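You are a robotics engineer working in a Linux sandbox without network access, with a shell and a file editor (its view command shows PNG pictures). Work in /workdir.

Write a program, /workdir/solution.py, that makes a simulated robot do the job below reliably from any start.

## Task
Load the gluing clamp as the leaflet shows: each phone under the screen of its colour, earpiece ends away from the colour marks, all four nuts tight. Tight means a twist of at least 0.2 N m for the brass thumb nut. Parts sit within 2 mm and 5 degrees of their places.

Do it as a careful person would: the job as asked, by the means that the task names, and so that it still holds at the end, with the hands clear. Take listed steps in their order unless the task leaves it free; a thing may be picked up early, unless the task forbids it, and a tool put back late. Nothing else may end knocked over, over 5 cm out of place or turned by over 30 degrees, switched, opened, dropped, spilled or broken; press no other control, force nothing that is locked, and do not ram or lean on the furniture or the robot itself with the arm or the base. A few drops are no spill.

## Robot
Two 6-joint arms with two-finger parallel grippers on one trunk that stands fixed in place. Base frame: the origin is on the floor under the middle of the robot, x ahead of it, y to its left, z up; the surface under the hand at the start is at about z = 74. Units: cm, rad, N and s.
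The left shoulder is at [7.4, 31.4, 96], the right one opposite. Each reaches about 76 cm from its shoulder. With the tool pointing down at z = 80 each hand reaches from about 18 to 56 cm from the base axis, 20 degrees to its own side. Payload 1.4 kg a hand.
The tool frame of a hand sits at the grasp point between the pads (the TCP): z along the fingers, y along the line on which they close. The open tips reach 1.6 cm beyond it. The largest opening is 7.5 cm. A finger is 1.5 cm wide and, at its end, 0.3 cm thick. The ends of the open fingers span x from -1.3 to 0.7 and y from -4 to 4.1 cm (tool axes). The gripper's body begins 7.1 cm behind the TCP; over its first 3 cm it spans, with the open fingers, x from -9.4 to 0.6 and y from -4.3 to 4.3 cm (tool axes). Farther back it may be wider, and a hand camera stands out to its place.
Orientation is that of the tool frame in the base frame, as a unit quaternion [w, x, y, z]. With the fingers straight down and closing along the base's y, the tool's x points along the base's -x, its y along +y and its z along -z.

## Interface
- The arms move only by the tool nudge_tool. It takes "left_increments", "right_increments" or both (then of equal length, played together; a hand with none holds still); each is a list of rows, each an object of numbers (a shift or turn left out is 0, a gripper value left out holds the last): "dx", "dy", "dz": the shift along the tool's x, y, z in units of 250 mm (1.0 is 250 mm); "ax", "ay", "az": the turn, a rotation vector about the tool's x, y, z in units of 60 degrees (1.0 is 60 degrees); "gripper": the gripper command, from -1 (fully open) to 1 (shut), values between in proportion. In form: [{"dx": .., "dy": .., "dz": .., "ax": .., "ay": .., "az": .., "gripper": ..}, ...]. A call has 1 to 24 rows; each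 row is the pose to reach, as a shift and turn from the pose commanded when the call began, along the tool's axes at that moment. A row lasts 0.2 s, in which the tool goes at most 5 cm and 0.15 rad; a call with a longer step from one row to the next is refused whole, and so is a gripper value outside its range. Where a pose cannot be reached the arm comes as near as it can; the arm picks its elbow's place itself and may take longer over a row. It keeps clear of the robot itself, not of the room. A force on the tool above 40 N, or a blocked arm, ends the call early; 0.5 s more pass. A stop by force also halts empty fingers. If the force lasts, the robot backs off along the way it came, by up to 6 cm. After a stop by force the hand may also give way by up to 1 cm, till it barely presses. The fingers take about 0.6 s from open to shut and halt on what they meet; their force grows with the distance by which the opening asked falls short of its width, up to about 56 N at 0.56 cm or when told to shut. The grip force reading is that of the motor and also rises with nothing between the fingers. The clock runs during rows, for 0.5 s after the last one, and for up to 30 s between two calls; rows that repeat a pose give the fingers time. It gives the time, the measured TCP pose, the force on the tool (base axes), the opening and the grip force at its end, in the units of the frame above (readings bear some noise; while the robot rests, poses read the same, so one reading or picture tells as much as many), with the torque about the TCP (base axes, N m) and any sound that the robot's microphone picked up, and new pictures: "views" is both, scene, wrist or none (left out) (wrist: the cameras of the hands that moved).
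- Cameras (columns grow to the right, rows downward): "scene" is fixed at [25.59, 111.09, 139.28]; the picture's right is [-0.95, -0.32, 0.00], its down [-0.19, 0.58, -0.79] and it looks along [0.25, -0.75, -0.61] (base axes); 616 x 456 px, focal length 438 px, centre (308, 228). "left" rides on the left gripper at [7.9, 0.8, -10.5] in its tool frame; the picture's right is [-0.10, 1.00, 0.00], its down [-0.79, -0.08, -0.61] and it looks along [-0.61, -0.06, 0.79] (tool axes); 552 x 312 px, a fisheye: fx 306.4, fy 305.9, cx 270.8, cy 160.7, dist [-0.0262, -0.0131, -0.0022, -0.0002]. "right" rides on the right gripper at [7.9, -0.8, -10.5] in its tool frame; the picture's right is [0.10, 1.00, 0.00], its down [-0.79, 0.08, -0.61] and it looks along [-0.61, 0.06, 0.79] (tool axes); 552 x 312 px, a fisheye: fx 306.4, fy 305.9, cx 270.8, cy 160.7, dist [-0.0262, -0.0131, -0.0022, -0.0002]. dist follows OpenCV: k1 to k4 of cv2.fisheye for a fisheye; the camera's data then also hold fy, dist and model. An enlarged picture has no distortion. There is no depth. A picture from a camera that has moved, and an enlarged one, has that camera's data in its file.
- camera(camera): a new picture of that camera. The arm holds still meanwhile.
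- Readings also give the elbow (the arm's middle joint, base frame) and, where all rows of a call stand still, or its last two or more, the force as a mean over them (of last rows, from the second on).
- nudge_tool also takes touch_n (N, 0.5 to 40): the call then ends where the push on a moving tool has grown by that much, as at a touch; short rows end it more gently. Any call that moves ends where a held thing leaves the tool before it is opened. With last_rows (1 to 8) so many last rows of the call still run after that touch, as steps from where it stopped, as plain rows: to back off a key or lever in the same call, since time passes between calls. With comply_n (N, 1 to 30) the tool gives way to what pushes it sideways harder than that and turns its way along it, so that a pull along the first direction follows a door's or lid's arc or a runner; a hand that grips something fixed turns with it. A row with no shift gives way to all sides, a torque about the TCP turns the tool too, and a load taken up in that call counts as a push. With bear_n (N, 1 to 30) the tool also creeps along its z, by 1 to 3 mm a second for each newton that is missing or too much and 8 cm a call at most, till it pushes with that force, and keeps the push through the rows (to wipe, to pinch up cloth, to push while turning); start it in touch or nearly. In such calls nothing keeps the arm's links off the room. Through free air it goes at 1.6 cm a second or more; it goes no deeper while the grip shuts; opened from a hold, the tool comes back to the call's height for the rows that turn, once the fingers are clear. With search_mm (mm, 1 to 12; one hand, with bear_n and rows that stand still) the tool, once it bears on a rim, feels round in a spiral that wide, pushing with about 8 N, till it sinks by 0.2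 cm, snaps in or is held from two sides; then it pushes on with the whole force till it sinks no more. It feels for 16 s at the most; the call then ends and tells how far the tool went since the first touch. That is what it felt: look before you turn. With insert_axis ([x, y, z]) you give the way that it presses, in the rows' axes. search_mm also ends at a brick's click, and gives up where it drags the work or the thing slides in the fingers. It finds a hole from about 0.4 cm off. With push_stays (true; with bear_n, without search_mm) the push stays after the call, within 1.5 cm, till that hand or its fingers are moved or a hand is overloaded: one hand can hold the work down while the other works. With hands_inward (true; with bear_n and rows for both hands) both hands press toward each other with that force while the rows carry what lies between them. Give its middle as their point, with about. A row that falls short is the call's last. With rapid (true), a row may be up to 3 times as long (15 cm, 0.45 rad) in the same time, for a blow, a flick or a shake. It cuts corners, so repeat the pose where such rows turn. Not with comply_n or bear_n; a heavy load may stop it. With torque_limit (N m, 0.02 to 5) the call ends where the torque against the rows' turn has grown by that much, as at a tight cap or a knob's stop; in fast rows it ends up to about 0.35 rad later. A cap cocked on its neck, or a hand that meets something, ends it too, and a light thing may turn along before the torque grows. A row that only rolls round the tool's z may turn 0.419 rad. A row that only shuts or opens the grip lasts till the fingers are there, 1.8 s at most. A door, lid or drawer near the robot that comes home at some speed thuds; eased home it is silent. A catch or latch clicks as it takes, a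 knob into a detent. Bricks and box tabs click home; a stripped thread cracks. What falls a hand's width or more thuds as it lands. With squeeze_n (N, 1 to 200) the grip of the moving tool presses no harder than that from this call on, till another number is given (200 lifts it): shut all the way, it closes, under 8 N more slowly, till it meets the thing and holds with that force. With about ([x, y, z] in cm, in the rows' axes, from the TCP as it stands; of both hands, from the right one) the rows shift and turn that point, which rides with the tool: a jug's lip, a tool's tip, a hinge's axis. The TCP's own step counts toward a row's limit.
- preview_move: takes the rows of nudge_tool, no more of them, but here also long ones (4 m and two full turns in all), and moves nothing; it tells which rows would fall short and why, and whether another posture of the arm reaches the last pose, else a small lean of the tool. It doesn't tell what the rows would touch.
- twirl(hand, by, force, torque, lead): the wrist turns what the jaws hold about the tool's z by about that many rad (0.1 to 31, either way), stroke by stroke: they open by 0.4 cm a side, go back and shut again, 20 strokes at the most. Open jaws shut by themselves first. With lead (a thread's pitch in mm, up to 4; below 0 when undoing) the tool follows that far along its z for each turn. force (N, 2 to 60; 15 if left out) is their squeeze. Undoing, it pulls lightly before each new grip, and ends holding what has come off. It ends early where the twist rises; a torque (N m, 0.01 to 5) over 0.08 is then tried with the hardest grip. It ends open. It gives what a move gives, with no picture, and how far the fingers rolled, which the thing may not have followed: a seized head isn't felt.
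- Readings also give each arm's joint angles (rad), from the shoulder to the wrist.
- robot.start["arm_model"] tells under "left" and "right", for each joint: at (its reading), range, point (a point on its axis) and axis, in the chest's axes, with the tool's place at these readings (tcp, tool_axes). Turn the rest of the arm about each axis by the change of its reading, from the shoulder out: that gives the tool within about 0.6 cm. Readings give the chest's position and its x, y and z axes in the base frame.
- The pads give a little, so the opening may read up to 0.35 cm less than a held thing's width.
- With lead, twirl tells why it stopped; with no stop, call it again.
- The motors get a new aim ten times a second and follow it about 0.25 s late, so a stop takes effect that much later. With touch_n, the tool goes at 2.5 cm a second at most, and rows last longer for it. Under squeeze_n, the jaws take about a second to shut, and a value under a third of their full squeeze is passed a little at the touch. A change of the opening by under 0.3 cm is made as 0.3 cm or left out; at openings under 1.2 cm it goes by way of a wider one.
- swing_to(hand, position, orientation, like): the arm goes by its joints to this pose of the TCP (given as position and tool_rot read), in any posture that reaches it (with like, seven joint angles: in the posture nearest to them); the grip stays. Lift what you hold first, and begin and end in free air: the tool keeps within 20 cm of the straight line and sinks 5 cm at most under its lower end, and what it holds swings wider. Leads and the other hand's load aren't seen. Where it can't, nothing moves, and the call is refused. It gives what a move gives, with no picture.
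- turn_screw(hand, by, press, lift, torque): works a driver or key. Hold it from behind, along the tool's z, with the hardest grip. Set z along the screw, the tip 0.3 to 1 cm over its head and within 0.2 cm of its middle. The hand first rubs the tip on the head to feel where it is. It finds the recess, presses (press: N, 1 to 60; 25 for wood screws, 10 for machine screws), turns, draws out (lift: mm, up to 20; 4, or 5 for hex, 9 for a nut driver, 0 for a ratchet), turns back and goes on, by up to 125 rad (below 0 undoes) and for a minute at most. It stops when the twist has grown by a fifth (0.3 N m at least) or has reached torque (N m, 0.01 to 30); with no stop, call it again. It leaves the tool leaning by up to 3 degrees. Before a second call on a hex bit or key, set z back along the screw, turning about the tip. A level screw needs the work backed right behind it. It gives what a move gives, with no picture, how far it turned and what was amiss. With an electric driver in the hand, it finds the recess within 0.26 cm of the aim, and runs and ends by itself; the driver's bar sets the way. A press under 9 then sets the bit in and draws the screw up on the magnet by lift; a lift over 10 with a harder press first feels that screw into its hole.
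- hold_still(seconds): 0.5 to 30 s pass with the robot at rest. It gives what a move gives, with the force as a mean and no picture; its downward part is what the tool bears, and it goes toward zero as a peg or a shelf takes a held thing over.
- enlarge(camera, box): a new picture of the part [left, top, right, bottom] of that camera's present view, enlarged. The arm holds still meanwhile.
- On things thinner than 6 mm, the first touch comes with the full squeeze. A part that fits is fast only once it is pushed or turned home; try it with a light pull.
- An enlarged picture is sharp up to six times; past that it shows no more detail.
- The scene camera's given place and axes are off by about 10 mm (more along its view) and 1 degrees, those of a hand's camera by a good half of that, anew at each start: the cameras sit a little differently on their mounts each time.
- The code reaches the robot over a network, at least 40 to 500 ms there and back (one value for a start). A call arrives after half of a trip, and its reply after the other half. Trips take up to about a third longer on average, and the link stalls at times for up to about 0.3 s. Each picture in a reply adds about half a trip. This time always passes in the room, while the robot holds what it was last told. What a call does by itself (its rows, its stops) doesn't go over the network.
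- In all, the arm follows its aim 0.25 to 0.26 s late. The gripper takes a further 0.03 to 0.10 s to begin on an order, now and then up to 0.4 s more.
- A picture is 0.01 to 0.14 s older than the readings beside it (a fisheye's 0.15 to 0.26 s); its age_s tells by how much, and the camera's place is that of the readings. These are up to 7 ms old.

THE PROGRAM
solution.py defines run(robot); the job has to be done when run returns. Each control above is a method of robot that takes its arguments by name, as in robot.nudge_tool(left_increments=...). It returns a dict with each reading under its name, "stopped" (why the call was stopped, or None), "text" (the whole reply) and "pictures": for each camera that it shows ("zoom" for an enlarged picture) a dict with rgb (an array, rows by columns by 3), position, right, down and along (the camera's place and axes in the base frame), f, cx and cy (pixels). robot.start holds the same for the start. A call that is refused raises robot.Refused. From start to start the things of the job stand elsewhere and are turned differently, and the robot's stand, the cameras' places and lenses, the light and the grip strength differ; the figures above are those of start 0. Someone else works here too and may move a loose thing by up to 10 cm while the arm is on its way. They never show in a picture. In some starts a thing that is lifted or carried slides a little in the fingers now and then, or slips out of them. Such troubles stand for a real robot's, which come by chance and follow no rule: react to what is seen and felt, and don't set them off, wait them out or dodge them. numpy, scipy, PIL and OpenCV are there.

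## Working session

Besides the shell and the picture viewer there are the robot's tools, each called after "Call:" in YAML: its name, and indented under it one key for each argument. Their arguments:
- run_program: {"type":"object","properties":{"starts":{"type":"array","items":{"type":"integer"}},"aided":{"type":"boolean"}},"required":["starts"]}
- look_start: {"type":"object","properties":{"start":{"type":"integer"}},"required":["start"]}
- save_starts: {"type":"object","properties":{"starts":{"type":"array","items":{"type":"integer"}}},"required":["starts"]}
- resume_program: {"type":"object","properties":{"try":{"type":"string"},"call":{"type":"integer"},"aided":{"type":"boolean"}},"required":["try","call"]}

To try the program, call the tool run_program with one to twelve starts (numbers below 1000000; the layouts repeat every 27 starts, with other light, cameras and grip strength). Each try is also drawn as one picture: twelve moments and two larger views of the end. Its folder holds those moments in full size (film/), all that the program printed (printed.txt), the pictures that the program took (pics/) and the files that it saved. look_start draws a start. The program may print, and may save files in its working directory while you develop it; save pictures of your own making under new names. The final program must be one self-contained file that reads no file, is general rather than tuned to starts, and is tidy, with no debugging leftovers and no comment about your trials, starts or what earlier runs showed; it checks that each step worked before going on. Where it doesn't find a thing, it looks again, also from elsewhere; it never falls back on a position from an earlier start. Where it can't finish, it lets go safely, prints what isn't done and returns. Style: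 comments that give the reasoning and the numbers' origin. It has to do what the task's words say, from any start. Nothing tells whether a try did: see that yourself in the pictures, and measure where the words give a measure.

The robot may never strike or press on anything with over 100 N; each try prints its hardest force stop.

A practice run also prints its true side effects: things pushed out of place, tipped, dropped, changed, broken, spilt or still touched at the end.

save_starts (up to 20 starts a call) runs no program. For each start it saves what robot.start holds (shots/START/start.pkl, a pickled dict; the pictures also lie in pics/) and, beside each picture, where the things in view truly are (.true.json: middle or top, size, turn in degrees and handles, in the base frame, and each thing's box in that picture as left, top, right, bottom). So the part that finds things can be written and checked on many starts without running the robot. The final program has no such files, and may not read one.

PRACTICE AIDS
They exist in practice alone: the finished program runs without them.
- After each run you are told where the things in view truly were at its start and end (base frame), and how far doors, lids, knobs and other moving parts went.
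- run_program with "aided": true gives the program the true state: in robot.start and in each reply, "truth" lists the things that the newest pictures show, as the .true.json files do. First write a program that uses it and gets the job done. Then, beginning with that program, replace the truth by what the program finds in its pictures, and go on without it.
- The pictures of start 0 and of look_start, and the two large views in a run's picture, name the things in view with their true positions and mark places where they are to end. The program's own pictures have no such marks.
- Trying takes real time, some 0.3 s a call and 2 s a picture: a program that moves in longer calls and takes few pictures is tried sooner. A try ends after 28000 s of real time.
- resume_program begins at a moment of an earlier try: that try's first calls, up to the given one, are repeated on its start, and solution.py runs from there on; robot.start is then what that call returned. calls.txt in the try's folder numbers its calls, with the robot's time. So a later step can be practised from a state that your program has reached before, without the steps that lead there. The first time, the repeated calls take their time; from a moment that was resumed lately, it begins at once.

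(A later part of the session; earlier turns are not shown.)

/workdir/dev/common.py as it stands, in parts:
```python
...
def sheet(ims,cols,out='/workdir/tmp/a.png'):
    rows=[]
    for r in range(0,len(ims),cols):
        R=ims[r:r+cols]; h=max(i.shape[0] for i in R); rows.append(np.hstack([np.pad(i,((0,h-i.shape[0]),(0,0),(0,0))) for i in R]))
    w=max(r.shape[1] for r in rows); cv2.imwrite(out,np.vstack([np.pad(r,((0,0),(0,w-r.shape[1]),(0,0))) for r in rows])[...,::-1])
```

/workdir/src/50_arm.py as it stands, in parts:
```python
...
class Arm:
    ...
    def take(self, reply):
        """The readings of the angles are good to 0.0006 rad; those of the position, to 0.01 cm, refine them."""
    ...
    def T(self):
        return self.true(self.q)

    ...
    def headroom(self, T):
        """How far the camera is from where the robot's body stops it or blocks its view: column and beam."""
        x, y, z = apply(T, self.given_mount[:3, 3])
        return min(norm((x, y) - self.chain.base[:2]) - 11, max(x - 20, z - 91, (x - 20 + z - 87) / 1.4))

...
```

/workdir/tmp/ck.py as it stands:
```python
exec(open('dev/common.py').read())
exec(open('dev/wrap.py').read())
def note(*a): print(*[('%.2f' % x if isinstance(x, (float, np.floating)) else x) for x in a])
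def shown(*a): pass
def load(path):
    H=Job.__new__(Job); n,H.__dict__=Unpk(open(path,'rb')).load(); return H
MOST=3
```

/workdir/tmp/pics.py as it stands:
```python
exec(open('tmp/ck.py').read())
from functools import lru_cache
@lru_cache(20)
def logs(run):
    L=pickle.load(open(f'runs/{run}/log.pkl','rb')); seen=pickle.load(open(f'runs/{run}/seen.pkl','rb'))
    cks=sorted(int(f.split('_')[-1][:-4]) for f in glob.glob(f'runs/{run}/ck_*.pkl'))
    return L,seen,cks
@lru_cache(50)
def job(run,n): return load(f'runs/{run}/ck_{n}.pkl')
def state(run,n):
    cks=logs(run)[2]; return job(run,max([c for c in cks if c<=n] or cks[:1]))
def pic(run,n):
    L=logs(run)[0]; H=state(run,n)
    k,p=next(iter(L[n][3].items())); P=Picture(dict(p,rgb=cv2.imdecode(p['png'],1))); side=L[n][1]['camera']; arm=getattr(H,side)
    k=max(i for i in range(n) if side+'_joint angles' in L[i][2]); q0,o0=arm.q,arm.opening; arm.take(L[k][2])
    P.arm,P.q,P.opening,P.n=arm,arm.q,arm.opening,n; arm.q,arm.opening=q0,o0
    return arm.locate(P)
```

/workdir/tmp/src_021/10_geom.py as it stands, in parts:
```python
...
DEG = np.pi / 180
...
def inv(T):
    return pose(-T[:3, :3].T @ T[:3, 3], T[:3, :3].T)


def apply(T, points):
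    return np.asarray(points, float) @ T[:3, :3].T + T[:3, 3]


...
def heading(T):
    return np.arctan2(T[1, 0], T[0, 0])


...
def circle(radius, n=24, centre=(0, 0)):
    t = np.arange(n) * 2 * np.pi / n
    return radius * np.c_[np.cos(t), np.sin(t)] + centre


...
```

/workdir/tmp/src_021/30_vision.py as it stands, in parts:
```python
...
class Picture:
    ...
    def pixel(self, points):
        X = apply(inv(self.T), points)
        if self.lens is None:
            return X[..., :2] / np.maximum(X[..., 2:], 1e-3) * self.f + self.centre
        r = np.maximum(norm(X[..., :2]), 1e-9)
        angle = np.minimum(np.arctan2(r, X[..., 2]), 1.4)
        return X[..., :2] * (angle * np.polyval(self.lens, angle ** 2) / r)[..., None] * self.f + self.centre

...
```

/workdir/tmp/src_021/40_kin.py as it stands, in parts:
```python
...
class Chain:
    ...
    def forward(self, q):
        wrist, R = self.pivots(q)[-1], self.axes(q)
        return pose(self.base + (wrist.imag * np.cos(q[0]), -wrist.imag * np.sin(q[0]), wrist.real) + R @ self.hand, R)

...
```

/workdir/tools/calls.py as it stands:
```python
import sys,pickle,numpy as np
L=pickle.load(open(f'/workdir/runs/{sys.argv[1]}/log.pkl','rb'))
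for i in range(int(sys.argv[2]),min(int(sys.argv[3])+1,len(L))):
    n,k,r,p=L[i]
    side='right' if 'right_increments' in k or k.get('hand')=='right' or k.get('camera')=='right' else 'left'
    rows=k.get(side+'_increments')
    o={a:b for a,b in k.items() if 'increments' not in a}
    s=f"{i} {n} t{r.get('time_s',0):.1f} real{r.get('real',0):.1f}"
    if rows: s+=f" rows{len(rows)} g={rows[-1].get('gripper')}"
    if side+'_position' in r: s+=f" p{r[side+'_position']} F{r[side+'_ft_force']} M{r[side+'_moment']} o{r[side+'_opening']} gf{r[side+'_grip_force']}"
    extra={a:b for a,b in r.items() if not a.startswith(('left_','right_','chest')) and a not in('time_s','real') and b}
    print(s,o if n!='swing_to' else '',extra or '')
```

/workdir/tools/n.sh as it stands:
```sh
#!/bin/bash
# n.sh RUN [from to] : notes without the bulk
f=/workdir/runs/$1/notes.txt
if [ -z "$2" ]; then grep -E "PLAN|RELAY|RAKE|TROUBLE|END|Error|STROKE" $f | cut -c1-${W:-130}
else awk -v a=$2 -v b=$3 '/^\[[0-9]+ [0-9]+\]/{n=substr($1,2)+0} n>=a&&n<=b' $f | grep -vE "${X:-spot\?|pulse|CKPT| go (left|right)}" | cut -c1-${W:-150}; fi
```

View /workdir/tmp/a.png

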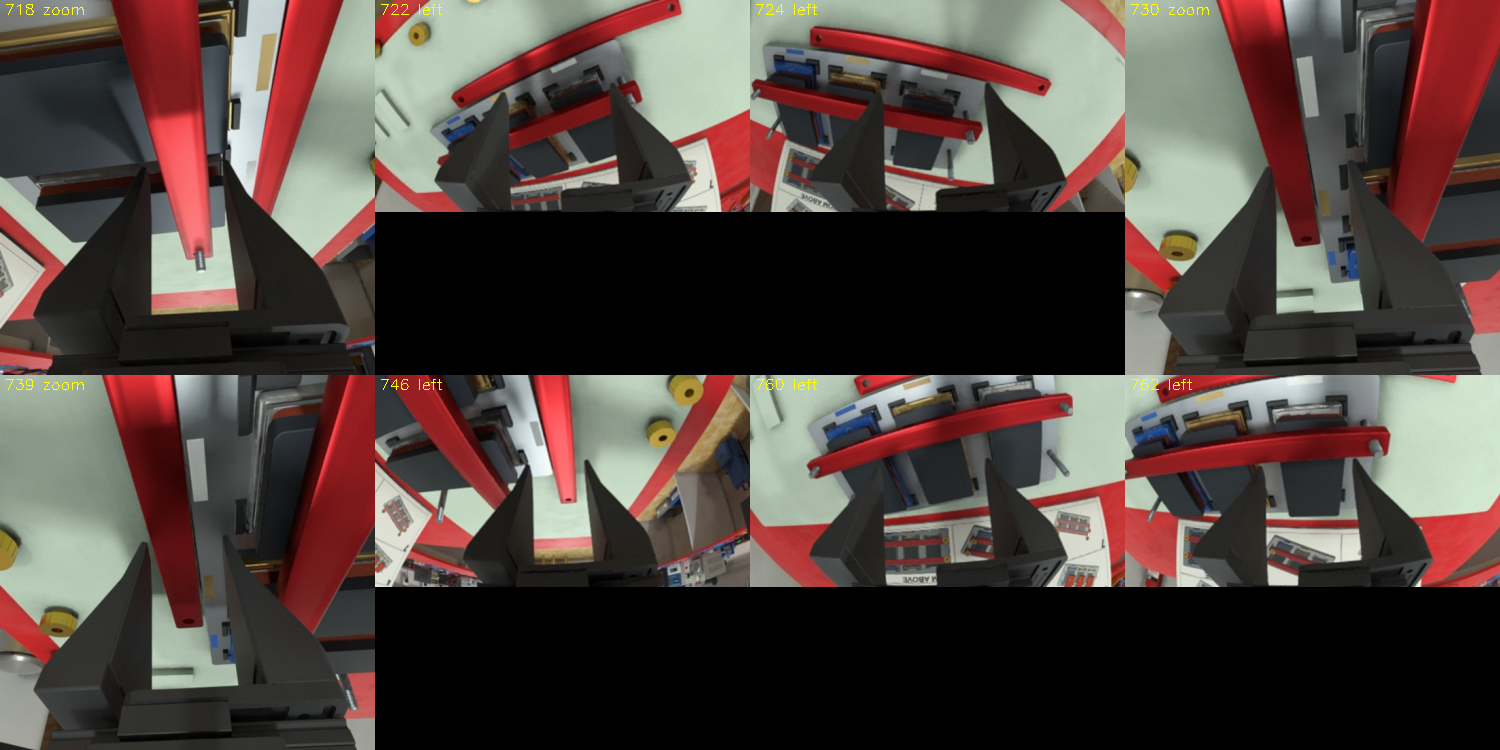

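```bash
cd /workdir; cat tools/ov.py; cat tmp/bar2.py | head -40
```

```text
"usage: ov.py run cols scale idx|a:b ... : logged pictures with the fitted models -> tmp/a.png"
exec(open('/workdir/dev/common.py').read())
run,cols,sc=sys.argv[1],int(sys.argv[2]),float(sys.argv[3]); d=f'/workdir/runs/{run}/'
L=pickle.load(open(d+'log.pkl','rb')); S=pickle.load(open(d+'seen.pkl','rb')); ims=[]; idx=[]
SH={s.name:s for s in [BED,*COUNT]}
for a in sys.argv[4:]:
    idx+=list(range(int(a.split(':')[0]),min(len(L),int(a.split(':')[1])+1))) if ':' in a else [int(a)]
for i in idx:
    for k,p in L[i][3].items():
        p['rgb']=cv2.imdecode(p['png'],1); mine=[s for s in S if s[0]==i]; pic=Picture(p)
        if mine: pic.hand=[(b,inv(mine[0][4])) for b in finger_bodies(mine[0][5])]
        im=pic.rgb.copy()
        for s in mine:
            others=[(SH[o[1]].solids[0],o[2]) for o in mine if o[1]!=s[1] and o[1]!='bed']
            e=pic.edges(SH[s[1]],s[2],.004,others)
            if e is None: continue
            P,al,rays,g,w=e; uv=pic.pixel(apply(s[2],P)); q=pic.pixel(rays*10)
            for a,b,ww in zip(uv,q,w): cv2.circle(im,tuple(int(v) for v in (a-.5)*16),12,(0,255,0) if ww>0 and norm(a-b)<1.2 else (255,0,255),-1,cv2.LINE_AA,4)
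        im=cv2.resize(im,None,fx=sc,fy=sc,interpolation=cv2.INTER_AREA if sc<1 else cv2.INTER_CUBIC)
        cv2.putText(im,f'{i} '+' '.join('%s %d'%(s[1].split()[-1],100*s[3]) for s in mine),(4,14),0,.5,(255,255,0),1); ims.append(im)
sheet(ims,cols)
exec(open('tmp/pics.py').read())
cases={'021_start9':([78,90,108,126,149,165,219,235,250],[]),'021_start1':([155],[119,171]),'021_start6':([134,155,177,194],[100,217]),'021_start12':([80],[130])}
def bar(b):
    shape = make_slab('bar', 14.5, b, 1.0, 0.25, 'red', 'red'); shape.lines=BAR.lines; return shape
for b in (1.1,1.085,1.07):
  print('b',b); s=bar(b)
  for run,(tips,seated) in cases.items():
    L,seen,_=logs(run); out=[]
    for n in tips+seated:
        n=min((x[0] for x in seen if x[1]=='bar'),key=lambda m:abs(m-n))
        P=pic(run,n); Tb=P.T@[x[2] for x in seen if x[0]==n and x[1]=='bed'][-1]; T=P.T@[x[2] for x in seen if x[0]==n and x[1]=='bar'][-1]
        for _ in range(4): r=fit([P],s,T,.15,(.5,.3,.05,.03)); T=r.T
        X=inv(Tb)@T; sg=np.sign((inv(Tb)@P.T)[1,2]); far=apply(X,(13.3*np.sign(X[1,0])*sg,0,0))
        print('  ',run[4:],n,'%.2f ahead %.2f z %.2f zfar %.2f'%(r.share,X[1,3]*sg,X[2,3],far[2]))
```

```bash
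cd /workdir; cat > tmp/crop.py <<'E'
exec(open('tmp/pics.py').read())
ims=[]
for a in sys.argv[1:]:
    run,n=a.split(':'); n=int(n); L,seen,_=logs(run); P=pic(run,n)
    Tb=P.T@[x[2] for x in seen if x[0]==n and x[1]=='bed'][-1]; T=P.T@[x[2] for x in seen if x[0]==n and x[1]=='bar'][-1]
    X=inv(Tb)@T; sg=np.sign((inv(Tb)@P.T)[1,2]); e=np.sign(X[1,0])*sg
    c=P.pixel(apply(T,(13.3*e,0,0))); s=6; x0,y0=int(c[0])-40,int(c[1])-35
    im=cv2.resize(P.rgb[y0:y0+80,x0:x0+80],None,fx=s,fy=s,interpolation=cv2.INTER_CUBIC).copy()
    def dots(pts,col):
        for u in P.pixel(pts): cv2.circle(im,tuple(int(v) for v in (u-(x0,y0))*s),1,col,-1)
    dots(apply(T,np.c_[circle(.475,24,(13.3*e,0)),np.zeros(24)]),(0,255,0))
    dots(apply(T,[(14.5*e,v,0) for v in np.linspace(-1.085,1.085,12)]+[(u*e,v,0) for u in np.linspace(11,14.5,12) for v in(-1.085,1.085)]),(0,255,0))
    su=np.sign(X[0,3])*3.6
    dots(apply(Tb,np.c_[circle(.23,12,(su,13.3*sg)),np.full(12,5.1)]),(0,255,255))
    dots(apply(Tb,np.c_[circle(.4,16,(su,13.3*sg)),np.full(16,4.86)]),(255,255,0))
    cv2.putText(im,f'{a[4:]} ahead {X[1,3]*sg:.2f} z {X[2,3]:.2f}',(4,14),0,.5,(255,255,0),1); ims.append(im)
sheet(ims,3)
E
python3 tmp/crop.py 022_start7:653 022_start7:679 022_start7:694 022_start0:581 022_start0:623 022_start0:659
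```

```text
(no output)
```

View /workdir/tmp/a.png

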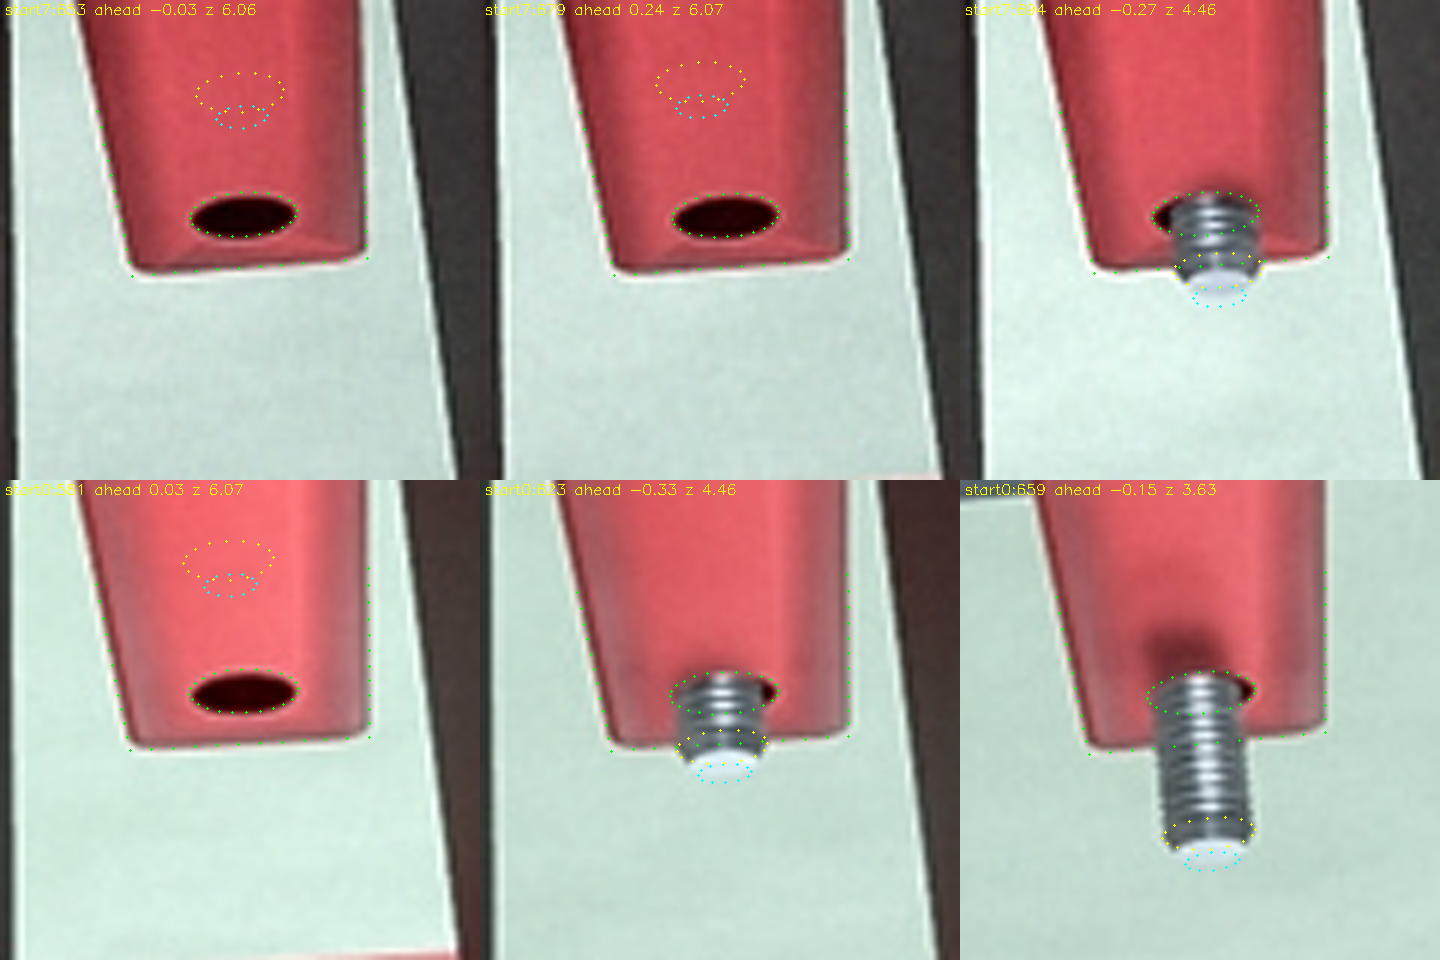

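```bash
cd /workdir; for s in 0 7; do echo == $s; a=$(grep "PLAN nut" runs/022_start$s/notes.txt | head -1 | sed 's/\[\([0-9]*\) .*/\1/'); b=$(grep "loaded" runs/022_start$s/notes.txt | head -1 | sed 's/\[\([0-9]*\) .*/\1/');  W=110 X='spot|pulse|CKPT| go (left|right)|  bed|  held|hop|INSPECT|direct|carry|lower' tools/n.sh 022_start$s $a $((b-1)); done
```

```text
== 0
[703 1192] PLAN nut [28.89 34.07 75.62] to [ 3.60 13.30  5.70] hold [-0.37 -0.64  0.67] 16.00 roll 0.00
[712 1208] before grip 164.00 [-0.01  0.12  0.07 -0.00  0.00 -0.00]
[714 1212] gripped 2.42 16.00 [ 0.04  0.09  0.11 -0.01 -0.00 -0.00]
[718 1219] miss [-0.13 -0.49  2.30 -0.48 -0.43 -0.23]
[724 1228] miss [ 0.03  0.31  1.00  1.01 -0.41  0.46]
[728 1232] miss [ 0.29  0.03  1.08  0.06 -1.62 -0.20]
[731 1235] miss [ 0.24  0.10  1.09  0.38 -0.89  0.14]
[733 1242] wiggle 0.60 [ 0.18  0.01 -0.02  0.31  0.09 -0.07]
[734 1242] miss [ 0.38  0.08 -0.16 -0.46  2.20 -0.01]
[736 1250] wiggle 0.90 [ 0.73  0.15 -0.49  0.22 -1.27 -0.01]
[737 1250] miss [ 1.05  0.17 -0.55 -0.69  1.54 -0.18]
[739 1252] miss [ 0.55  0.04  0.69 -0.84  2.50 -0.27]
[746 1262] miss [ 0.30  0.06  1.05  0.72 -1.43  0.07]
[748 1269] wiggle 0.60 [ 0.05  0.05 -0.04  0.03  0.40  0.02]
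[749 1269] miss [ 0.39  0.05  0.04  0.26  0.48 -0.30]
[751 1277] wiggle 0.90 [ 0.55  0.12 -0.47 -0.11 -0.57 -0.08]
[752 1277] miss [ 0.91  0.11 -0.41 -0.17  1.09 -0.21]
[754 1279] miss [ 1.88  0.36  1.07 -0.09  1.15 -0.34]
[759 1286] miss [ 0.31  0.03  1.18  0.87 -0.85 -0.05]
[763 1290] miss [ 0.32  0.02  1.21  0.95 -0.83 -0.10]
[765 1292] miss [ 0.29  0.16  1.23  1.09 -0.76  0.03]
[767 1299] wiggle 0.60 [ 0.19  0.02 -0.60 -0.28  0.07 -0.04]
[768 1299] miss [-0.06 -0.02 -0.71 -0.04  0.30 -0.09]
[771 1302] CHECK nut [-0.04 -0.01  0.07 -0.41  0.17 -0.00]
[772 1304] PLAN nut [28.88 19.97 75.60] to [  3.60 -13.30   5.70] hold [-0.37 -0.64  0.67] 16.00 roll 0.00
[780 1318] before grip 164.00 [-0.08  0.04  0.07  0.01  0.00 -0.00]
[782 1323] gripped 2.38 16.40 [ 0.09  0.05  0.15  0.01 -0.00 -0.00]
[787 1331] miss [-0.13  0.07  2.24  1.50 -0.09 -0.25]
[793 1340] miss [ 0.26  0.15  0.77  0.34 -0.70  0.28]
[796 1343] miss [ 0.21 -0.09  0.79 -0.38 -0.53  0.08]
[798 1345] miss [-0.07  0.04 -0.79  0.14  0.19  0.26]
[801 1348] CHECK nut [-0.05  0.03 -0.00 -0.09  0.42 -0.00]
[802 1350] PLAN nut [25.60  9.58 75.35] to [-3.60 13.30  5.70] hold [0.35 0.20 0.70] 0.00 roll 0.00
[806 1360] TROUBLE the left arm stopped: ["row 1 (row 1: the arm would meet the robot's body; short by 0.4 cm 
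[812 1373] PLAN nut [25.60  9.58 75.35] to [-3.60 13.30  5.70] hold [-0.10  0.39  0.70] 0.00 roll 0.00
[820 1389] before grip 180.00 [-0.06 -0.01  0.14 -0.01  0.00 -0.01]
[822 1393] gripped 2.38 16.30 [-0.05 -0.02  0.18 -0.01  0.00 -0.01]
[827 1402] miss [-0.07 -0.06  2.35  0.18 -0.50  0.27]
[832 1410] miss [ 0.21  0.14  0.86  0.65 -0.73  0.05]
[834 1412] miss [ 0.27  0.06  0.87  0.37 -0.77  0.25]
[838 1417] miss [ 0.25  0.16  0.92  0.50 -0.74  0.09]
[840 1420] miss [-0.06 -0.02 -0.70  0.14  0.60  0.11]
[843 1423] CHECK nut [-0.06 -0.01  0.09  0.00  0.46  0.00]
[844 1426] PLAN nut [26.90 40.72 75.29] to [ -3.60 -13.30   5.70] hold [-0.10 -0.39  0.70] 0.00 roll 0.00
[846 1431] PLAN nut [26.77 40.74 75.92] to [ -3.60 -13.30   5.70] hold [-0.10 -0.39  0.70] 0.00 roll 0.00
[854 1445] before grip 180.00 [-0.04  0.16  0.19  0.02 -0.01 -0.01]
[856 1449] gripped 2.50 16.70 [ 0.00  0.21  0.22  0.02 -0.01 -0.01]
[861 1458] miss [0.16 0.27 2.33 0.22 0.03 0.11]
[865 1464] miss [ 0.23 -0.21  0.86  0.09 -1.27 -0.12]
[867 1465] miss [ 0.30 -0.10  0.86  0.48 -1.23 -0.01]
[869 1468] miss [-0.03  0.04 -0.76  0.72  1.27  0.19]
[872 1470] CHECK nut [-0.02  0.03  0.00 -0.12  0.81 -0.00]
== 7
[757 1349] PLAN nut [30.36 15.96 75.66] to [ 3.60 13.30  5.70] hold [-0.52 -0.52  0.67] 16.00 roll 0.00
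[764 1363] before grip 164.00 [ 0.05 -0.08  0.33  0.01 -0.00  0.00]
[766 1368] gripped 2.51 16.40 [ 0.03 -0.11  0.37  0.01 -0.01  0.00]
[771 1376] miss [-0.06  0.18  2.38  0.38  0.39  0.11]
[776 1384] miss [ 0.10  0.17  0.81 -0.05 -1.09 -0.04]
[784 1394] miss [ 0.23 -0.05  0.88 -0.77 -1.49 -0.38]
[786 1396] miss [ 0.21  0.08  0.91 -0.33 -1.42 -0.09]
[788 1398] miss [-0.04 -0.01 -0.74 -0.06  0.39 -0.30]
[791 1400] CHECK nut [-0.03 -0.01  0.06  0.17  0.30  0.00]
[792 1404] PLAN nut [27.66 24.28 75.02] to [  3.60 -13.30   5.70] hold [-0.23 -0.84  0.62] 23.00 roll 0.00
[795 1410] PLAN nut [30.67 33.14 75.68] to [  3.60 -13.30   5.70] hold [-0.62 -0.62  0.62] 23.00 roll 0.00
[802 1424] before grip 157.00 [-0.01 -0.07  0.33 -0.00  0.00 -0.00]
[804 1429] gripped 2.34 17.10 [ 0.00 -0.02  0.32 -0.00  0.00 -0.00]
[808 1437] miss [0.16 0.32 1.86 0.86 0.38 0.16]
[811 1445] miss [ 0.10 -0.42  0.96 -0.43 -1.07 -0.51]
[815 1450] miss [ 0.24 -0.05  1.06  0.76 -1.54 -0.05]
[817 1451] miss [ 0.21 -0.14  1.07  0.47 -1.39 -0.23]
[819 1454] miss [-0.08  0.03 -0.80  0.18  0.26 -0.22]
[822 1456] CHECK nut [-0.11  0.06  0.06 -0.10  0.72 -0.00]
[823 1459] PLAN nut [27.84 24.23 75.49] to [-3.60 13.30  5.70] hold [-0.10  0.39  0.70] 0.00 roll 0.00
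[831 1474] before grip 180.00 [-0.09  0.07  0.23 -0.00  0.00 -0.01]
[833 1478] gripped 2.51 16.70 [-0.05  0.10  0.25 -0.00 -0.00 -0.01]
[838 1487] miss [ 0.07 -0.21  1.88 -0.54 -1.04  0.26]
[844 1496] miss [ 0.26  0.11  0.96 -0.24 -1.03 -0.06]
[846 1498] miss [ 0.24  0.01  0.97 -0.66 -1.00 -0.21]
[850 1503] miss [ 0.32  0.03  0.95 -0.41 -1.50  0.03]
[852 1506] miss [-0.06  0.01 -0.71 -0.66  0.15 -0.24]
[855 1509] CHECK nut [-0.04  0.01  0.07  0.01  0.32  0.00]
[856 1512] PLAN nut [27.03 -6.86 75.54] to [ -3.60 -13.30   5.70] hold [0.49 0.28 0.70] 8.00 roll 0.00
[866 1535] before grip 172.00 [-0.08  0.08 -0.04 -0.00  0.00 -0.01]
[868 1539] gripped 2.48 16.40 [-0.08  0.02  0.01 -0.00  0.00 -0.01]
[873 1550] miss [-0.15  0.05  1.90  0.02  0.47 -0.28]
[879 1559] miss [ 0.32  0.01  0.97  0.53 -1.21  0.40]
[882 1562] miss [ 0.19 -0.25  0.97 -0.35 -0.69 -0.08]
[884 1564] miss [ 0.27 -0.13  0.97  0.08 -1.02  0.05]
[886 1566] miss [-0.06  0.05 -0.78  0.44  0.75  0.08]
[889 1569] CHECK nut [-0.08  0.05  0.03  0.24  0.71  0.00]
```

```bash
cd /workdir; W=170 X='spot\?|pulse|CKPT|  bed|  held|INSPECT|direct|carry|miss \[-?[0-9. -]*\]$' tools/n.sh 022_start1 633 650; echo ...;  W=170 X='spot\?|pulse|CKPT|  bed|  held|INSPECT|direct|carry|miss \[-?[0-9. -]*\]$' tools/n.sh 022_start1 765 792; python3 tools/calls.py 022_start1 636 638 | cut -c1-200; python3 tools/calls.py 022_start1 770 774 | cut -c1-200;
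```

```text
[633 1136] go left [ 0.36  0.99  0.87  1.28  1.30 -1.19] miss [-0.02 -0.23 -0.76  0.63 -0.07 -0.09] [ 0.11 -0.05  0.53]
[634 1140] go left [ 0.34  0.83  1.12  1.27  1.56 -0.00] miss [ 0.02  0.47 -1.50  0.75 -0.10  0.19] [ 0.27 -0.18  0.26]
[635 1140] PLAN nut [23.52 21.18 75.47] to [ 3.60 13.30  5.70] hold [0.28 0.49 0.70] 8.00 roll 0.00
[638 1149] TROUBLE the left arm stopped: ["row 3 (row 3: the arm would meet the robot's body; short by 0.5 cm and 0.0 rad)"]
[641 1154] go left [ 0.48 -0.17  2.47  0.92  1.42 -1.56] miss [-0.13 -0.96 -0.25  0.15 -0.08 -0.19] [ 0.24 -0.12  0.39]
[642 1159] go left [ 0.33  0.83  1.12  1.27  1.56 -0.00] miss [-0.05 -0.36  0.07  0.01 -0.05  0.14] [0.03 0.00 0.23]
[643 1159] PLAN nut [25.93 -0.48 75.76] to [ 3.60 13.30  5.70] hold [0.40 0.40 0.70] 8.00 roll 0.00
[645 1167] go left [ 0.97  0.52  1.86  0.81  1.42 -1.32] miss [ 0.13  0.02 -0.08  0.01  0.09 -0.35] [-0.01 -0.09  0.02]
[646 1167]   spot nut 0.93 1.00 1.00 120 [-0.08 -0.27  0.10 -0.00  0.00  0.00]
[647 1172] hop [ 0.04  0.02 -0.20  0.28  0.25 -0.17] [ 0.06 -0.00  0.07] [-0.06 -0.20 -0.37  0.00 -0.13 -0.05] [0.41 1.52 0.86 0.75 0.76 0.81]
[648 1172]   spot nut 0.95 1.00 0.96 124 [ 0.22  0.10  0.11 -0.00 -0.01  0.00]
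...
[766 1363] lower 1.83 4.09 [-0.27  0.14 -1.83  0.02  0.03 -0.00] [-3.2, 1.0, 0.4]
[770 1366]   spot nut 0.90 0.94 1.00 107 [-0.03  0.06  0.08  0.00  0.01 -0.00]
[770 1366] CHECK nut [-0.05  0.05 -0.00 -0.06  0.51 -0.00]
[771 1369] go left [0.54 0.92 0.96 0.96 1.52 0.01] miss [-0.04  0.16 -0.26  0.10 -0.13 -0.06] [ 0.04 -0.03 -0.01]
[771 1369] PLAN nut [25.18 27.91 75.16] to [-3.60 13.30  5.70] hold [0.15 0.55 0.70] 8.00 roll 0.00
[774 1375] TROUBLE the left arm stopped: ["row 1 (row 1: the arm would meet the robot's body; short by 1.1 cm and 0.0 rad)"]
[777 1379] go left [ 0.45 -0.45  2.74  0.71  1.75 -1.34] miss [ 0.10 -0.91 -0.01 -0.39 -0.11 -0.10] [ 0.27 -0.21  0.26]
[778 1384] go left [ 0.34  0.83  1.12  1.27  1.56 -0.00] miss [-0.01 -0.07 -0.35  0.11 -0.21  0.00] [ 0.10 -0.10  0.18]
[779 1384] PLAN nut [25.18 27.91 75.16] to [-3.60 13.30  5.70] hold [0.15 0.55 0.70] 8.00 roll 0.00
[782 1391] TROUBLE the left arm stopped: ["row 2 (row 2: the arm would meet the robot's body; short by 2.7 cm and 0.017 rad)"]
[785 1395] go left [ 0.46 -0.43  2.73  0.69  1.75 -1.33] miss [-0.00 -0.89  0.16  0.04 -0.14 -0.08] [ 0.03 -0.06  0.15]
[786 1400] go left [ 0.33  0.82  1.13  1.27  1.56 -0.00] miss [ 0.20 -0.06  0.11 -0.04  0.01 -0.01] [-0.08 -0.12  0.00]
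[787 1400] PLAN nut [25.18 27.91 75.16] to [-3.60 13.30  5.70] hold [0.44 0.76 0.62] 23.00 roll 0.00
[790 1408] TROUBLE the left arm stopped: ["row 2 (row 2: the arm would meet the robot's body; short by 1.8 cm and 0.017 rad)"]
636 nudge_tool t1146.8 real3.7 rows24 g=-0.33333333333333326 p[22.28, 23.59, 83.3] F[0.2, -0.2, 1.6] M[0.05, -0.01, 0.05] o5.0 gf0.1 {} {'left hand out of reach, approached as far as the arm can': "ro
637 swing_to t1147.7 real0.6 p[22.38, 23.55, 83.3] F[-0.1, 0.0, -0.3] M[-0.06, 0.0, 0.02] o5.0 gf0.0  
638 nudge_tool t1149.1 real0.8 rows5 g=-0.33333333333333326 p[22.38, 23.6, 81.09] F[0.5, 0.1, 1.5] M[0.02, 0.03, -0.04] o5.0 gf0.1 {} {'left hand out of reach, approached as far as the arm can': "row 
770 enlarge t0.0 real0.9 {'camera': 'left', 'box': [115, 0, 427, 312]} 
771 nudge_tool t1368.8 real2.0 rows8 g=None p[49.51, 3.17, 86.07] F[-0.2, 0.3, -2.2] M[-0.02, -0.03, -0.04] o5.02 gf0.1 {} {"left joints allow a turn about the tool's z of": [2.094, -2.094]}
772 nudge_tool t1373.1 real2.7 rows21 g=-0.33333333333333326 p[22.64, 29.88, 83.81] F[0.0, -1.4, 1.5] M[-0.06, 0.09, 0.01] o5.02 gf0.1 {} {'left hand out of reach, approached as far as the arm can': "
773 swing_to t1374.0 real0.6 p[22.78, 29.77, 83.76] F[0.1, 0.3, 0.4] M[-0.04, -0.02, -0.06] o5.02 gf0.1  
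774 nudge_tool t1375.0 real0.6 rows5 g=-0.33333333333333326 p[22.78, 29.78, 83.74] F[0.2, 0.1, 0.9] M[-0.03, 0.02, -0.05] o5.02 gf0.1 {} {'left hand out of reach, approached as far as the arm can': "r
```

```bash
cd /workdir; cat tmp/body.py | head -30; cat > tmp/body2.py <<'E'
exec(open('tmp/pics.py').read())
np.set_printoptions(precision=1)
for run in sorted(glob.glob('runs/022_*')):
    run=run[5:]; L=logs(run)[0]
    for i,(n,k,r,p) in enumerate(L):
        t=[v for a,v in r.items() if 'out of reach' in a]
        if not t: continue
        side='left' if 'left_increments' in k else 'right'
        arm=getattr(state(run,i),side); arm.take(r); T=arm.chain.forward(arm.q)
        print(run,i,side,'tcp',T[:3,3],'cam',apply(T,arm.given_mount[:3,3]),'wrist',apply(T,-arm.chain.hand),'true-read',(arm.T-T)[:3,3],'head %.1f %.1f'%(arm.headroom(arm.T),arm.headroom(T)),'yaw %.0f'%((heading(T)+np.pi)/DEG),str(t)[-95:])
E
python3 tmp/body2.py
```

```text
exec(open('tmp/pics.py').read())
import os
for run in sorted(os.listdir('runs')):
    if not os.path.exists(f'runs/{run}/log.pkl') or run<'012': continue
    L=pickle.load(open(f'runs/{run}/log.pkl','rb')); low=[]
    for i,l in enumerate(L):
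        if len(l)<4 or 'left_position' not in l[2]: continue
        r=l[2]; T=q2T(r['left_position'],r['left_tool_rot']); c=apply(T,(7.9,.8,-10.5))
        f=[v for k,v in r.items() if 'reach' in k and 'body' in str(v)]
        if f: print(run,i,T[:3,3],'cam',c,'r %.1f'%norm(c[:2]-(6,30)),f[0][:90])
        elif c[0]<21 and c[2]<90: low.append(tuple(c.round(1).tolist()))
    if low: print('   ok',run,sorted(set(low))[:4])
022_start0 804 left tcp [26.2  8.7 81.5] cam [33.2 13.3 91.8] wrist [22.5  7.3 98.3] true-read [-0.1  1.1  0.1] head 13.4 13.2 yaw 214 ["row 9 (row 9: the arm would meet the robot's body; short by 0.9 cm and 0.0 rad)"]
022_start0 806 left tcp [26.3  8.6 81.5] cam [33.3 13.2 91.8] wrist [22.5  7.2 98.3] true-read [-0.1  1.1  0.1] head 13.5 13.3 yaw 214 ["row 1 (row 1: the arm would meet the robot's body; short by 0.4 cm and 0.0 rad)"]
022_start1 636 left tcp [22.3 23.6 83.3] cam [28.1 31.1 92.3] wrist [ 22.8  21.2 100.3] true-read [ 1.7 -1.6  0.2] head 10.9 9.6 yaw 244 ["row 24 (row 24: the arm would meet the robot's body; short by 1.6 cm and 0.0 rad)"]
022_start1 638 left tcp [22.4 23.6 81.1] cam [28.2 31.1 90.2] wrist [22.9 21.1 98.1] true-read [ 1.7 -1.6  0.2] head 9.6 8.2 yaw 244 ["row 3 (row 3: the arm would meet the robot's body; short by 0.5 cm and 0.0 rad)"]
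022_start1 772 left tcp [22.6 29.9 83.8] cam [23.0 36.3 95.2] wrist [18.5 23.9 99.4] true-read [ 1.8 -1.5  0.7] head 8.0 7.2 yaw 259 ["row 17 (row 17: the arm would meet the robot's body; short by 0.4 cm and 0.0 rad)"]
022_start1 774 left tcp [22.8 29.8 83.8] cam [23.2 36.2 95.2] wrist [18.6 23.9 99.4] true-read [ 1.8 -1.5  0.7] head 8.1 7.3 yaw 258 ["row 1 (row 1: the arm would meet the robot's body; short by 1.1 cm and 0.0 rad)"]
022_start1 780 left tcp [23.3 29.5 84.9] cam [23.4 36.0 96.3] wrist [ 18.9  23.7 100.5] true-read [ 1.7 -1.5  0.7] head 8.3 7.4 yaw 259 ["row 19 (row 19: the arm would meet the robot's body; short by 1.6 cm and 0.0 rad)"]
022_start1 782 left tcp [23.1 29.5 83.6] cam [23.3 36.1 95.0] wrist [18.9 23.7 99.2] true-read [ 1.8 -1.5  0.7] head 8.2 7.3 yaw 259 ["row 2 (row 2: the arm would meet the robot's body; short by 2.7 cm and 0.017 rad)"]
022_start1 788 left tcp [22.7 29.8 83.6] cam [26.9 37.8 93.2] wrist [ 20.2  28.2 100.6] true-read [ 2.2 -0.9  0.6] head 11.3 9.3 yaw 243 ["row 23 (row 23: the arm would meet the robot's body; short by 0.3 cm and 0.0 rad)"]
022_start1 790 left tcp [22.6 29.8 82.4] cam [26.9 37.8 91.9] wrist [20.3 28.2 99.3] true-read [ 2.2 -0.9  0.6] head 10.4 8.4 yaw 242 ["row 2 (row 2: the arm would meet the robot's body; short by 1.8 cm and 0.017 rad)"]
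022_start1 796 left tcp [22.8 29.8 83.6] cam [26.9 37.8 93.2] wrist [ 20.3  28.2 100.5] true-read [ 2.2 -0.9  0.6] head 11.3 9.4 yaw 243 ["row 23 (row 23: the arm would meet the robot's body; short by 0.3 cm and 0.0 rad)"]
022_start1 798 left tcp [22.8 29.8 82.6] cam [27.1 37.7 92.1] wrist [20.5 28.1 99.6] true-read [ 2.2 -0.9  0.6] head 10.6 8.7 yaw 242 ["row 2 (row 2: the arm would meet the robot's body; short by 2.0 cm and 0.017 rad)"]
022_start1 804 left tcp [23.3 29.6 84.7] cam [26.5 36.6 95.3] wrist [ 19.5  26.2 101.1] true-read [ 2.0 -1.2  0.8] head 11.7 10.6 yaw 243 ["row 21 (row 21: the arm would meet the robot's body; short by 1.4 cm and 0.0 rad)"]
022_start1 806 left tcp [23.1 29.7 83.0] cam [26.6 36.5 93.6] wrist [19.7 26.1 99.4] true-read [ 2.0 -1.2  0.7] head 11.2 9.5 yaw 243 ["row 2 (row 2: the arm would meet the robot's body; short by 2.1 cm and 0.017 rad)"]
```

```bash
cd /workdir; grep -l preview_move dev/*.py; cat $(grep -l preview_move dev/*.py | tail -1) | head -50; for f in runs/00*/printed.txt runs/01[01]*/printed.txt; do grep -l "body" $f; done 2>/dev/null | head; 
```

```text
dev/e1.py
dev/x1.py
def experiment(robot):
    L, R = Arm(robot, 'left'), Arm(robot, 'right')
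    def polar(A, az, r, z, yaw=0, tilt=0):
        return pose(A.chain.base + (r * np.cos(az * DEG), r * np.sin(az * DEG), z)) @ tool_axes((az + yaw) * DEG, tilt * DEG)
    R.go(polar(R, -20, 26, 95)); L.go(polar(L, 0, 28, 92))
    def ok(A, T):
        step = inv(A.chain.forward(A.aim)) @ T
        v = np.r_[step[:3, 3] / 25, rotvec(step[:3, :3]) / (60 * DEG)].tolist()
        r = robot.preview_move(**{A.side + '_increments': [dict(zip(('dx', 'dy', 'dz', 'ax', 'ay', 'az'), v))]})
        return r['text']
    for az in (-55, -30, 0, 45):
        for z, yaw, tilt in ((76, 0, 0), (76, 0, 15), (76, 0, 30), (76, 0, 40), (82, 0, 30), (82, 0, 0), (94, 0, -8), (88, 0, -15), (76, 60, 0), (76, -60, 0), (76, 100, 0), (76, -100, 0), (76, 45, 30), (76, -45, 30)):
            L.go(polar(L, az, 40, 88)) if (z, yaw, tilt) == (76, 0, 0) else None
            lo, hi, last = 10, 45, ''
            for i in range(5):
                r = (lo + hi) / 2; T = polar(L, az, r, z, yaw, tilt); t = ok(L, T)
                if 'every row' in t: hi = r
                else: lo = r; last = t
            print(az, z, yaw, tilt, 'min r', hi, L.solve(polar(L, az, hi, z, yaw, tilt)), last[:130].replace('\n', ' '))
    L.go(polar(L, 10, 40, 84, 0, 0)); robot.camera(camera='scene'); robot.enlarge(camera='scene', box=[180, 60, 440, 320])
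    L.go(polar(L, 10, 40, 84, 90, 0)); robot.enlarge(camera='scene', box=[180, 60, 440, 320])
runs/005_start0/printed.txt
runs/010_start0/printed.txt
```

```bash
cd /workdir; grep -m6 body runs/005_start0/printed.txt | cut -c1-700; echo; grep -m30 "" runs/010_start0/printed.txt | cut -c1-250; cat dev/e1.py
```

```text
!! left hand out of reach, approached as far as the arm can row 2 (row 2: the arm would meet the robot's body; short by 1.0 cm and 0.035 rad)

[2 5] go right [ 0.35  0.13  1.81  1.21  1.57 -0.00] by [ 67.30 -15.38  22.41  -6.63  -0.89  46.41] miss [-0.10  0.87 -0.29  0.06 -0.59  0.40] [ 0.04 -0.18 -0.25]
[4 10] go left [-0.00  0.22  1.82  1.10  1.57 -0.00] by [ 46.31   8.66   4.83 -14.30  -0.71  45.50] miss [ 0.08  0.41  0.29 -0.42 -0.37  0.28] [-0.01 -0.17 -0.32]
[5 14] go left [ 0.96  0.72  1.24  1.18  1.57 -0.00] by [ 54.92  28.23 -33.44   4.93   0.37  -0.28] miss [-0.11 -0.09  0.28 -0.21 -0.10  0.00] [ 0.02  0.05 -0.06]
-55 76 0 0 min r 27.5 [0.96 0.52 2.13 0.49 1.57 0.00] left hand would fall short: row 1 (row 1: the arm would meet the robot's body; short by 1.7 cm and 0.0 rad; no clear posture reach
-55 76 0 15 min r 30.78125 [ 0.96  0.43  2.27  0.18  1.57 -0.00] left hand would fall short: row 1 (row 1: the arm would meet the robot's body; short by 1.1 cm and 0.017 rad; no clear posture rea
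-55 76 0 30 min r 32.96875 [ 0.96  0.38  2.46 -0.22  1.57  0.00] left hand would fall short: row 1 (row 1: the arm would meet the robot's body; short by 1.5 cm and 0.052 rad; no clear posture rea
-55 76 0 40 min r 34.0625 [ 0.96  0.39  2.59 -0.53  1.57  0.00] left hand would fall short: row 1 (row 1: the arm would meet the robot's body; short by 1.4 cm and 0.07 rad; no clear posture reac
-55 82 0 30 min r 29.6875 [ 0.96  0.05  2.53  0.05  1.57 -0.00] left hand would fall short: row 1 (row 1: the arm would meet the robot's body; short by 0.5 cm and 0.017 rad; no clear posture rea
-55 82 0 0 min r 26.40625 [ 0.96  0.33  2.12  0.70  1.57 -0.00] left hand would fall short: row 1 (row 1: the arm would meet the robot's body; short by 1.2 cm and 0.0 rad; no clear posture reach
-55 94 0 -8 min r 11.09375 [ 0.96 -0.31  2.28  1.31  1.57 -0.00] 
-55 88 0 -15 min r 13.28125 [ 0.96 -0.01  2.33  1.08  1.57 -0.00] left hand would fall short: row 1 (row 1: the arm would meet the robot's body; short by 0.7 cm and 0.0 rad; no clear posture reach
-55 76 60 0 min r 19.84375 [0.79 0.27 2.55 0.32 1.57 0.88] left hand would fall short: row 1 (row 1: the arm would meet the robot's body; short by 1.1 cm and 0.052 rad; no clear posture rea
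-55 76 -60 0 min r 35.15625 [ 1.06  0.68  1.85  0.61  1.57 -0.95] left hand would fall short: row 1 (row 1: the arm would meet the robot's body; short by 0.7 cm and 0.052 rad; no clear posture rea
-55 76 100 0 min r 26.40625 [0.79 0.37 2.40 0.37 1.57 1.58] left hand would fall short: row 1 (row 1: the arm would meet the robot's body; short by 0.8 cm and 0.07 rad; no clear posture reac
-55 76 -100 0 min r 38.4375 [ 1.07  0.69  1.83  0.62  1.57 -1.63] left hand would fall short: row 1 (row 1: the arm would meet the robot's body; short by 1.4 cm and 0.192 rad; no clear posture rea
-55 76 45 30 min r 43.90625 [1.04 0.71 1.82 0.26 1.96 0.79] left hand would fall short: row 1 (row 1: the arm would meet the robot's body; short by 2.1 cm and 0.175 rad; no clear posture rea
-55 76 -45 30 min r 30.78125 [ 0.85  0.37  2.44 -0.00  1.17 -0.83] left hand would fall short: row 1 (row 1: the arm would meet the robot's body; short by 0.8 cm and 0.052 rad; no clear posture rea
[76 28] go left [ 0.52  0.72  1.24  1.18  1.57 -0.00] by [-24.89   0.09  -0.28   0.21   0.10  -0.00] miss [-0.10  0.11 -0.04  0.13  0.30 -0.40] [ 0.05  0.19 -0.05]
-30 76 0 0 min r 16.5625 [ 0.52  0.23  2.61  0.30  1.57 -0.00] left hand would fall short: row 1 (row 1: the arm would meet the robot's body; short by 1.1 cm and 0.0 rad; no clear posture reach
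-30 76 0 15 min r 25.3125 [ 0.52  0.28  2.51  0.08  1.57 -0.00] left hand would fall short: row 1 (row 1: the arm would meet the robot's body; short by 0.9 cm and 0.017 rad; no clear posture rea
-30 76 0 30 min r 27.5 [ 0.52  0.24  2.69 -0.31  1.57 -0.00] left hand would fall short: row 1 (row 1: the arm would meet the robot's body; short by 0.7 cm and 0.017 rad; no clear posture rea
-30 76 0 40 min r 28.59375 [ 0.52  0.28  2.81 -0.65  1.57 -0.00] left hand would fall short: row 1 (row 1: the arm would meet the robot's body; short by 0.4 cm and 0.017 rad; no clear posture rea
-30 82 0 30 min r 19.84375 [ 0.52 -0.41  2.87  0.16  1.57 -0.00] left hand would fall short: row 1 (row 1: the arm would meet the robot's body; short by 1.3 cm and 0.035 rad; no clear posture rea
-30 82 0 0 min r 17.65625 [ 0.52  0.03  2.48  0.62  1.57 -0.00] left hand would fall short: row 1 (row 1: the arm would meet the robot's body; short by 0.5 cm and 0.0 rad; no clear posture reach
-30 94 0 -8 min r 11.09375 [ 0.52 -0.31  2.28  1.31  1.57  0.00] 
-30 88 0 -15 min r 13.28125 [ 0.52 -0.01  2.33  1.08  1.57 -0.00] left hand would fall short: row 1 (row 1: the arm would meet the robot's body; short by 0.9 cm and 0.0 rad; no clear posture reach
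-30 76 60 0 min r 16.5625 [0.32 0.18 2.69 0.27 1.57 0.85] left hand would fall short: row 1 (row 1: the arm would meet the robot's body; short by 0.7 cm and 0.035 rad; no clear posture rea
-30 76 -60 0 min r 19.84375 [ 0.69  0.27  2.55  0.32  1.57 -0.88] left hand would fall short: row 1 (row 1: the arm would meet the robot's body; short by 0.6 cm and 0.035 rad; no clear posture rea
-30 76 100 0 min r 18.75 [0.29 0.16 2.71 0.27 1.57 1.51] left hand would fall short: row 1 (row 1: the arm would meet the robot's body; short by 1.3 cm and 0.087 rad; no clear posture rea
-30 76 -100 0 min r 24.21875 [ 0.71  0.31  2.49  0.34  1.57 -1.56] left hand would fall short: row 1 (row 1: the arm would meet the robot's body; short by 1.1 cm and 0.105 rad; no clear posture rea
def experiment(robot):
    L=Arm(robot,'left'); Rr=Arm(robot,'right')
    print(robot.preview_move(left_increments=[dict(dx=0.0)])['text'])
    print(robot.preview_move(left_increments=[dict(dx=-1.6)])['text'])
    poses=[((46,30,90),ori(0,0)),((46,38,86),ori(0,0)),((46,22,86),ori(0,0)),((42,30,98),ori(0,-20)),((45,30,88),ori(0,-25)),
           ((50,30,90),ori(60,0)),((50,30,90),ori(-60,0)),((50,38,86),ori(90,0)),((50,22,86),ori(-90,0)),((52,30,88),ori(0,25)),
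           ((34,30,88),ori(0,-15)),((38,51,84),ori(0,-15)),((36,61,84),ori(0,-15)),((36,72,84),ori(0,-15)),((38,9,84),ori(0,-15)),((30,9,84),ori(0,20)),((28,38,82),ori(0,-15))]
    for i,(p,R) in enumerate(poses):
        r=L.move(p,R,hold=2,views='wrist'); L.show(str(i))
        if i==0: print(r['text'])
    for i,(p,R) in enumerate([((38,0,86),ori(0,-10)),((38,-9,84),ori(0,-15)),((37,-8,82),ori(60,15)),((50,-15,86),ori(0,0))]):
        if i==0: L.move((30,45,95),ori())
        r=Rr.move(p,R,hold=2,views='wrist'); Rr.show('R'+str(i))
    print([round(x[2].get('real',0),1) for x in robot.L])
```

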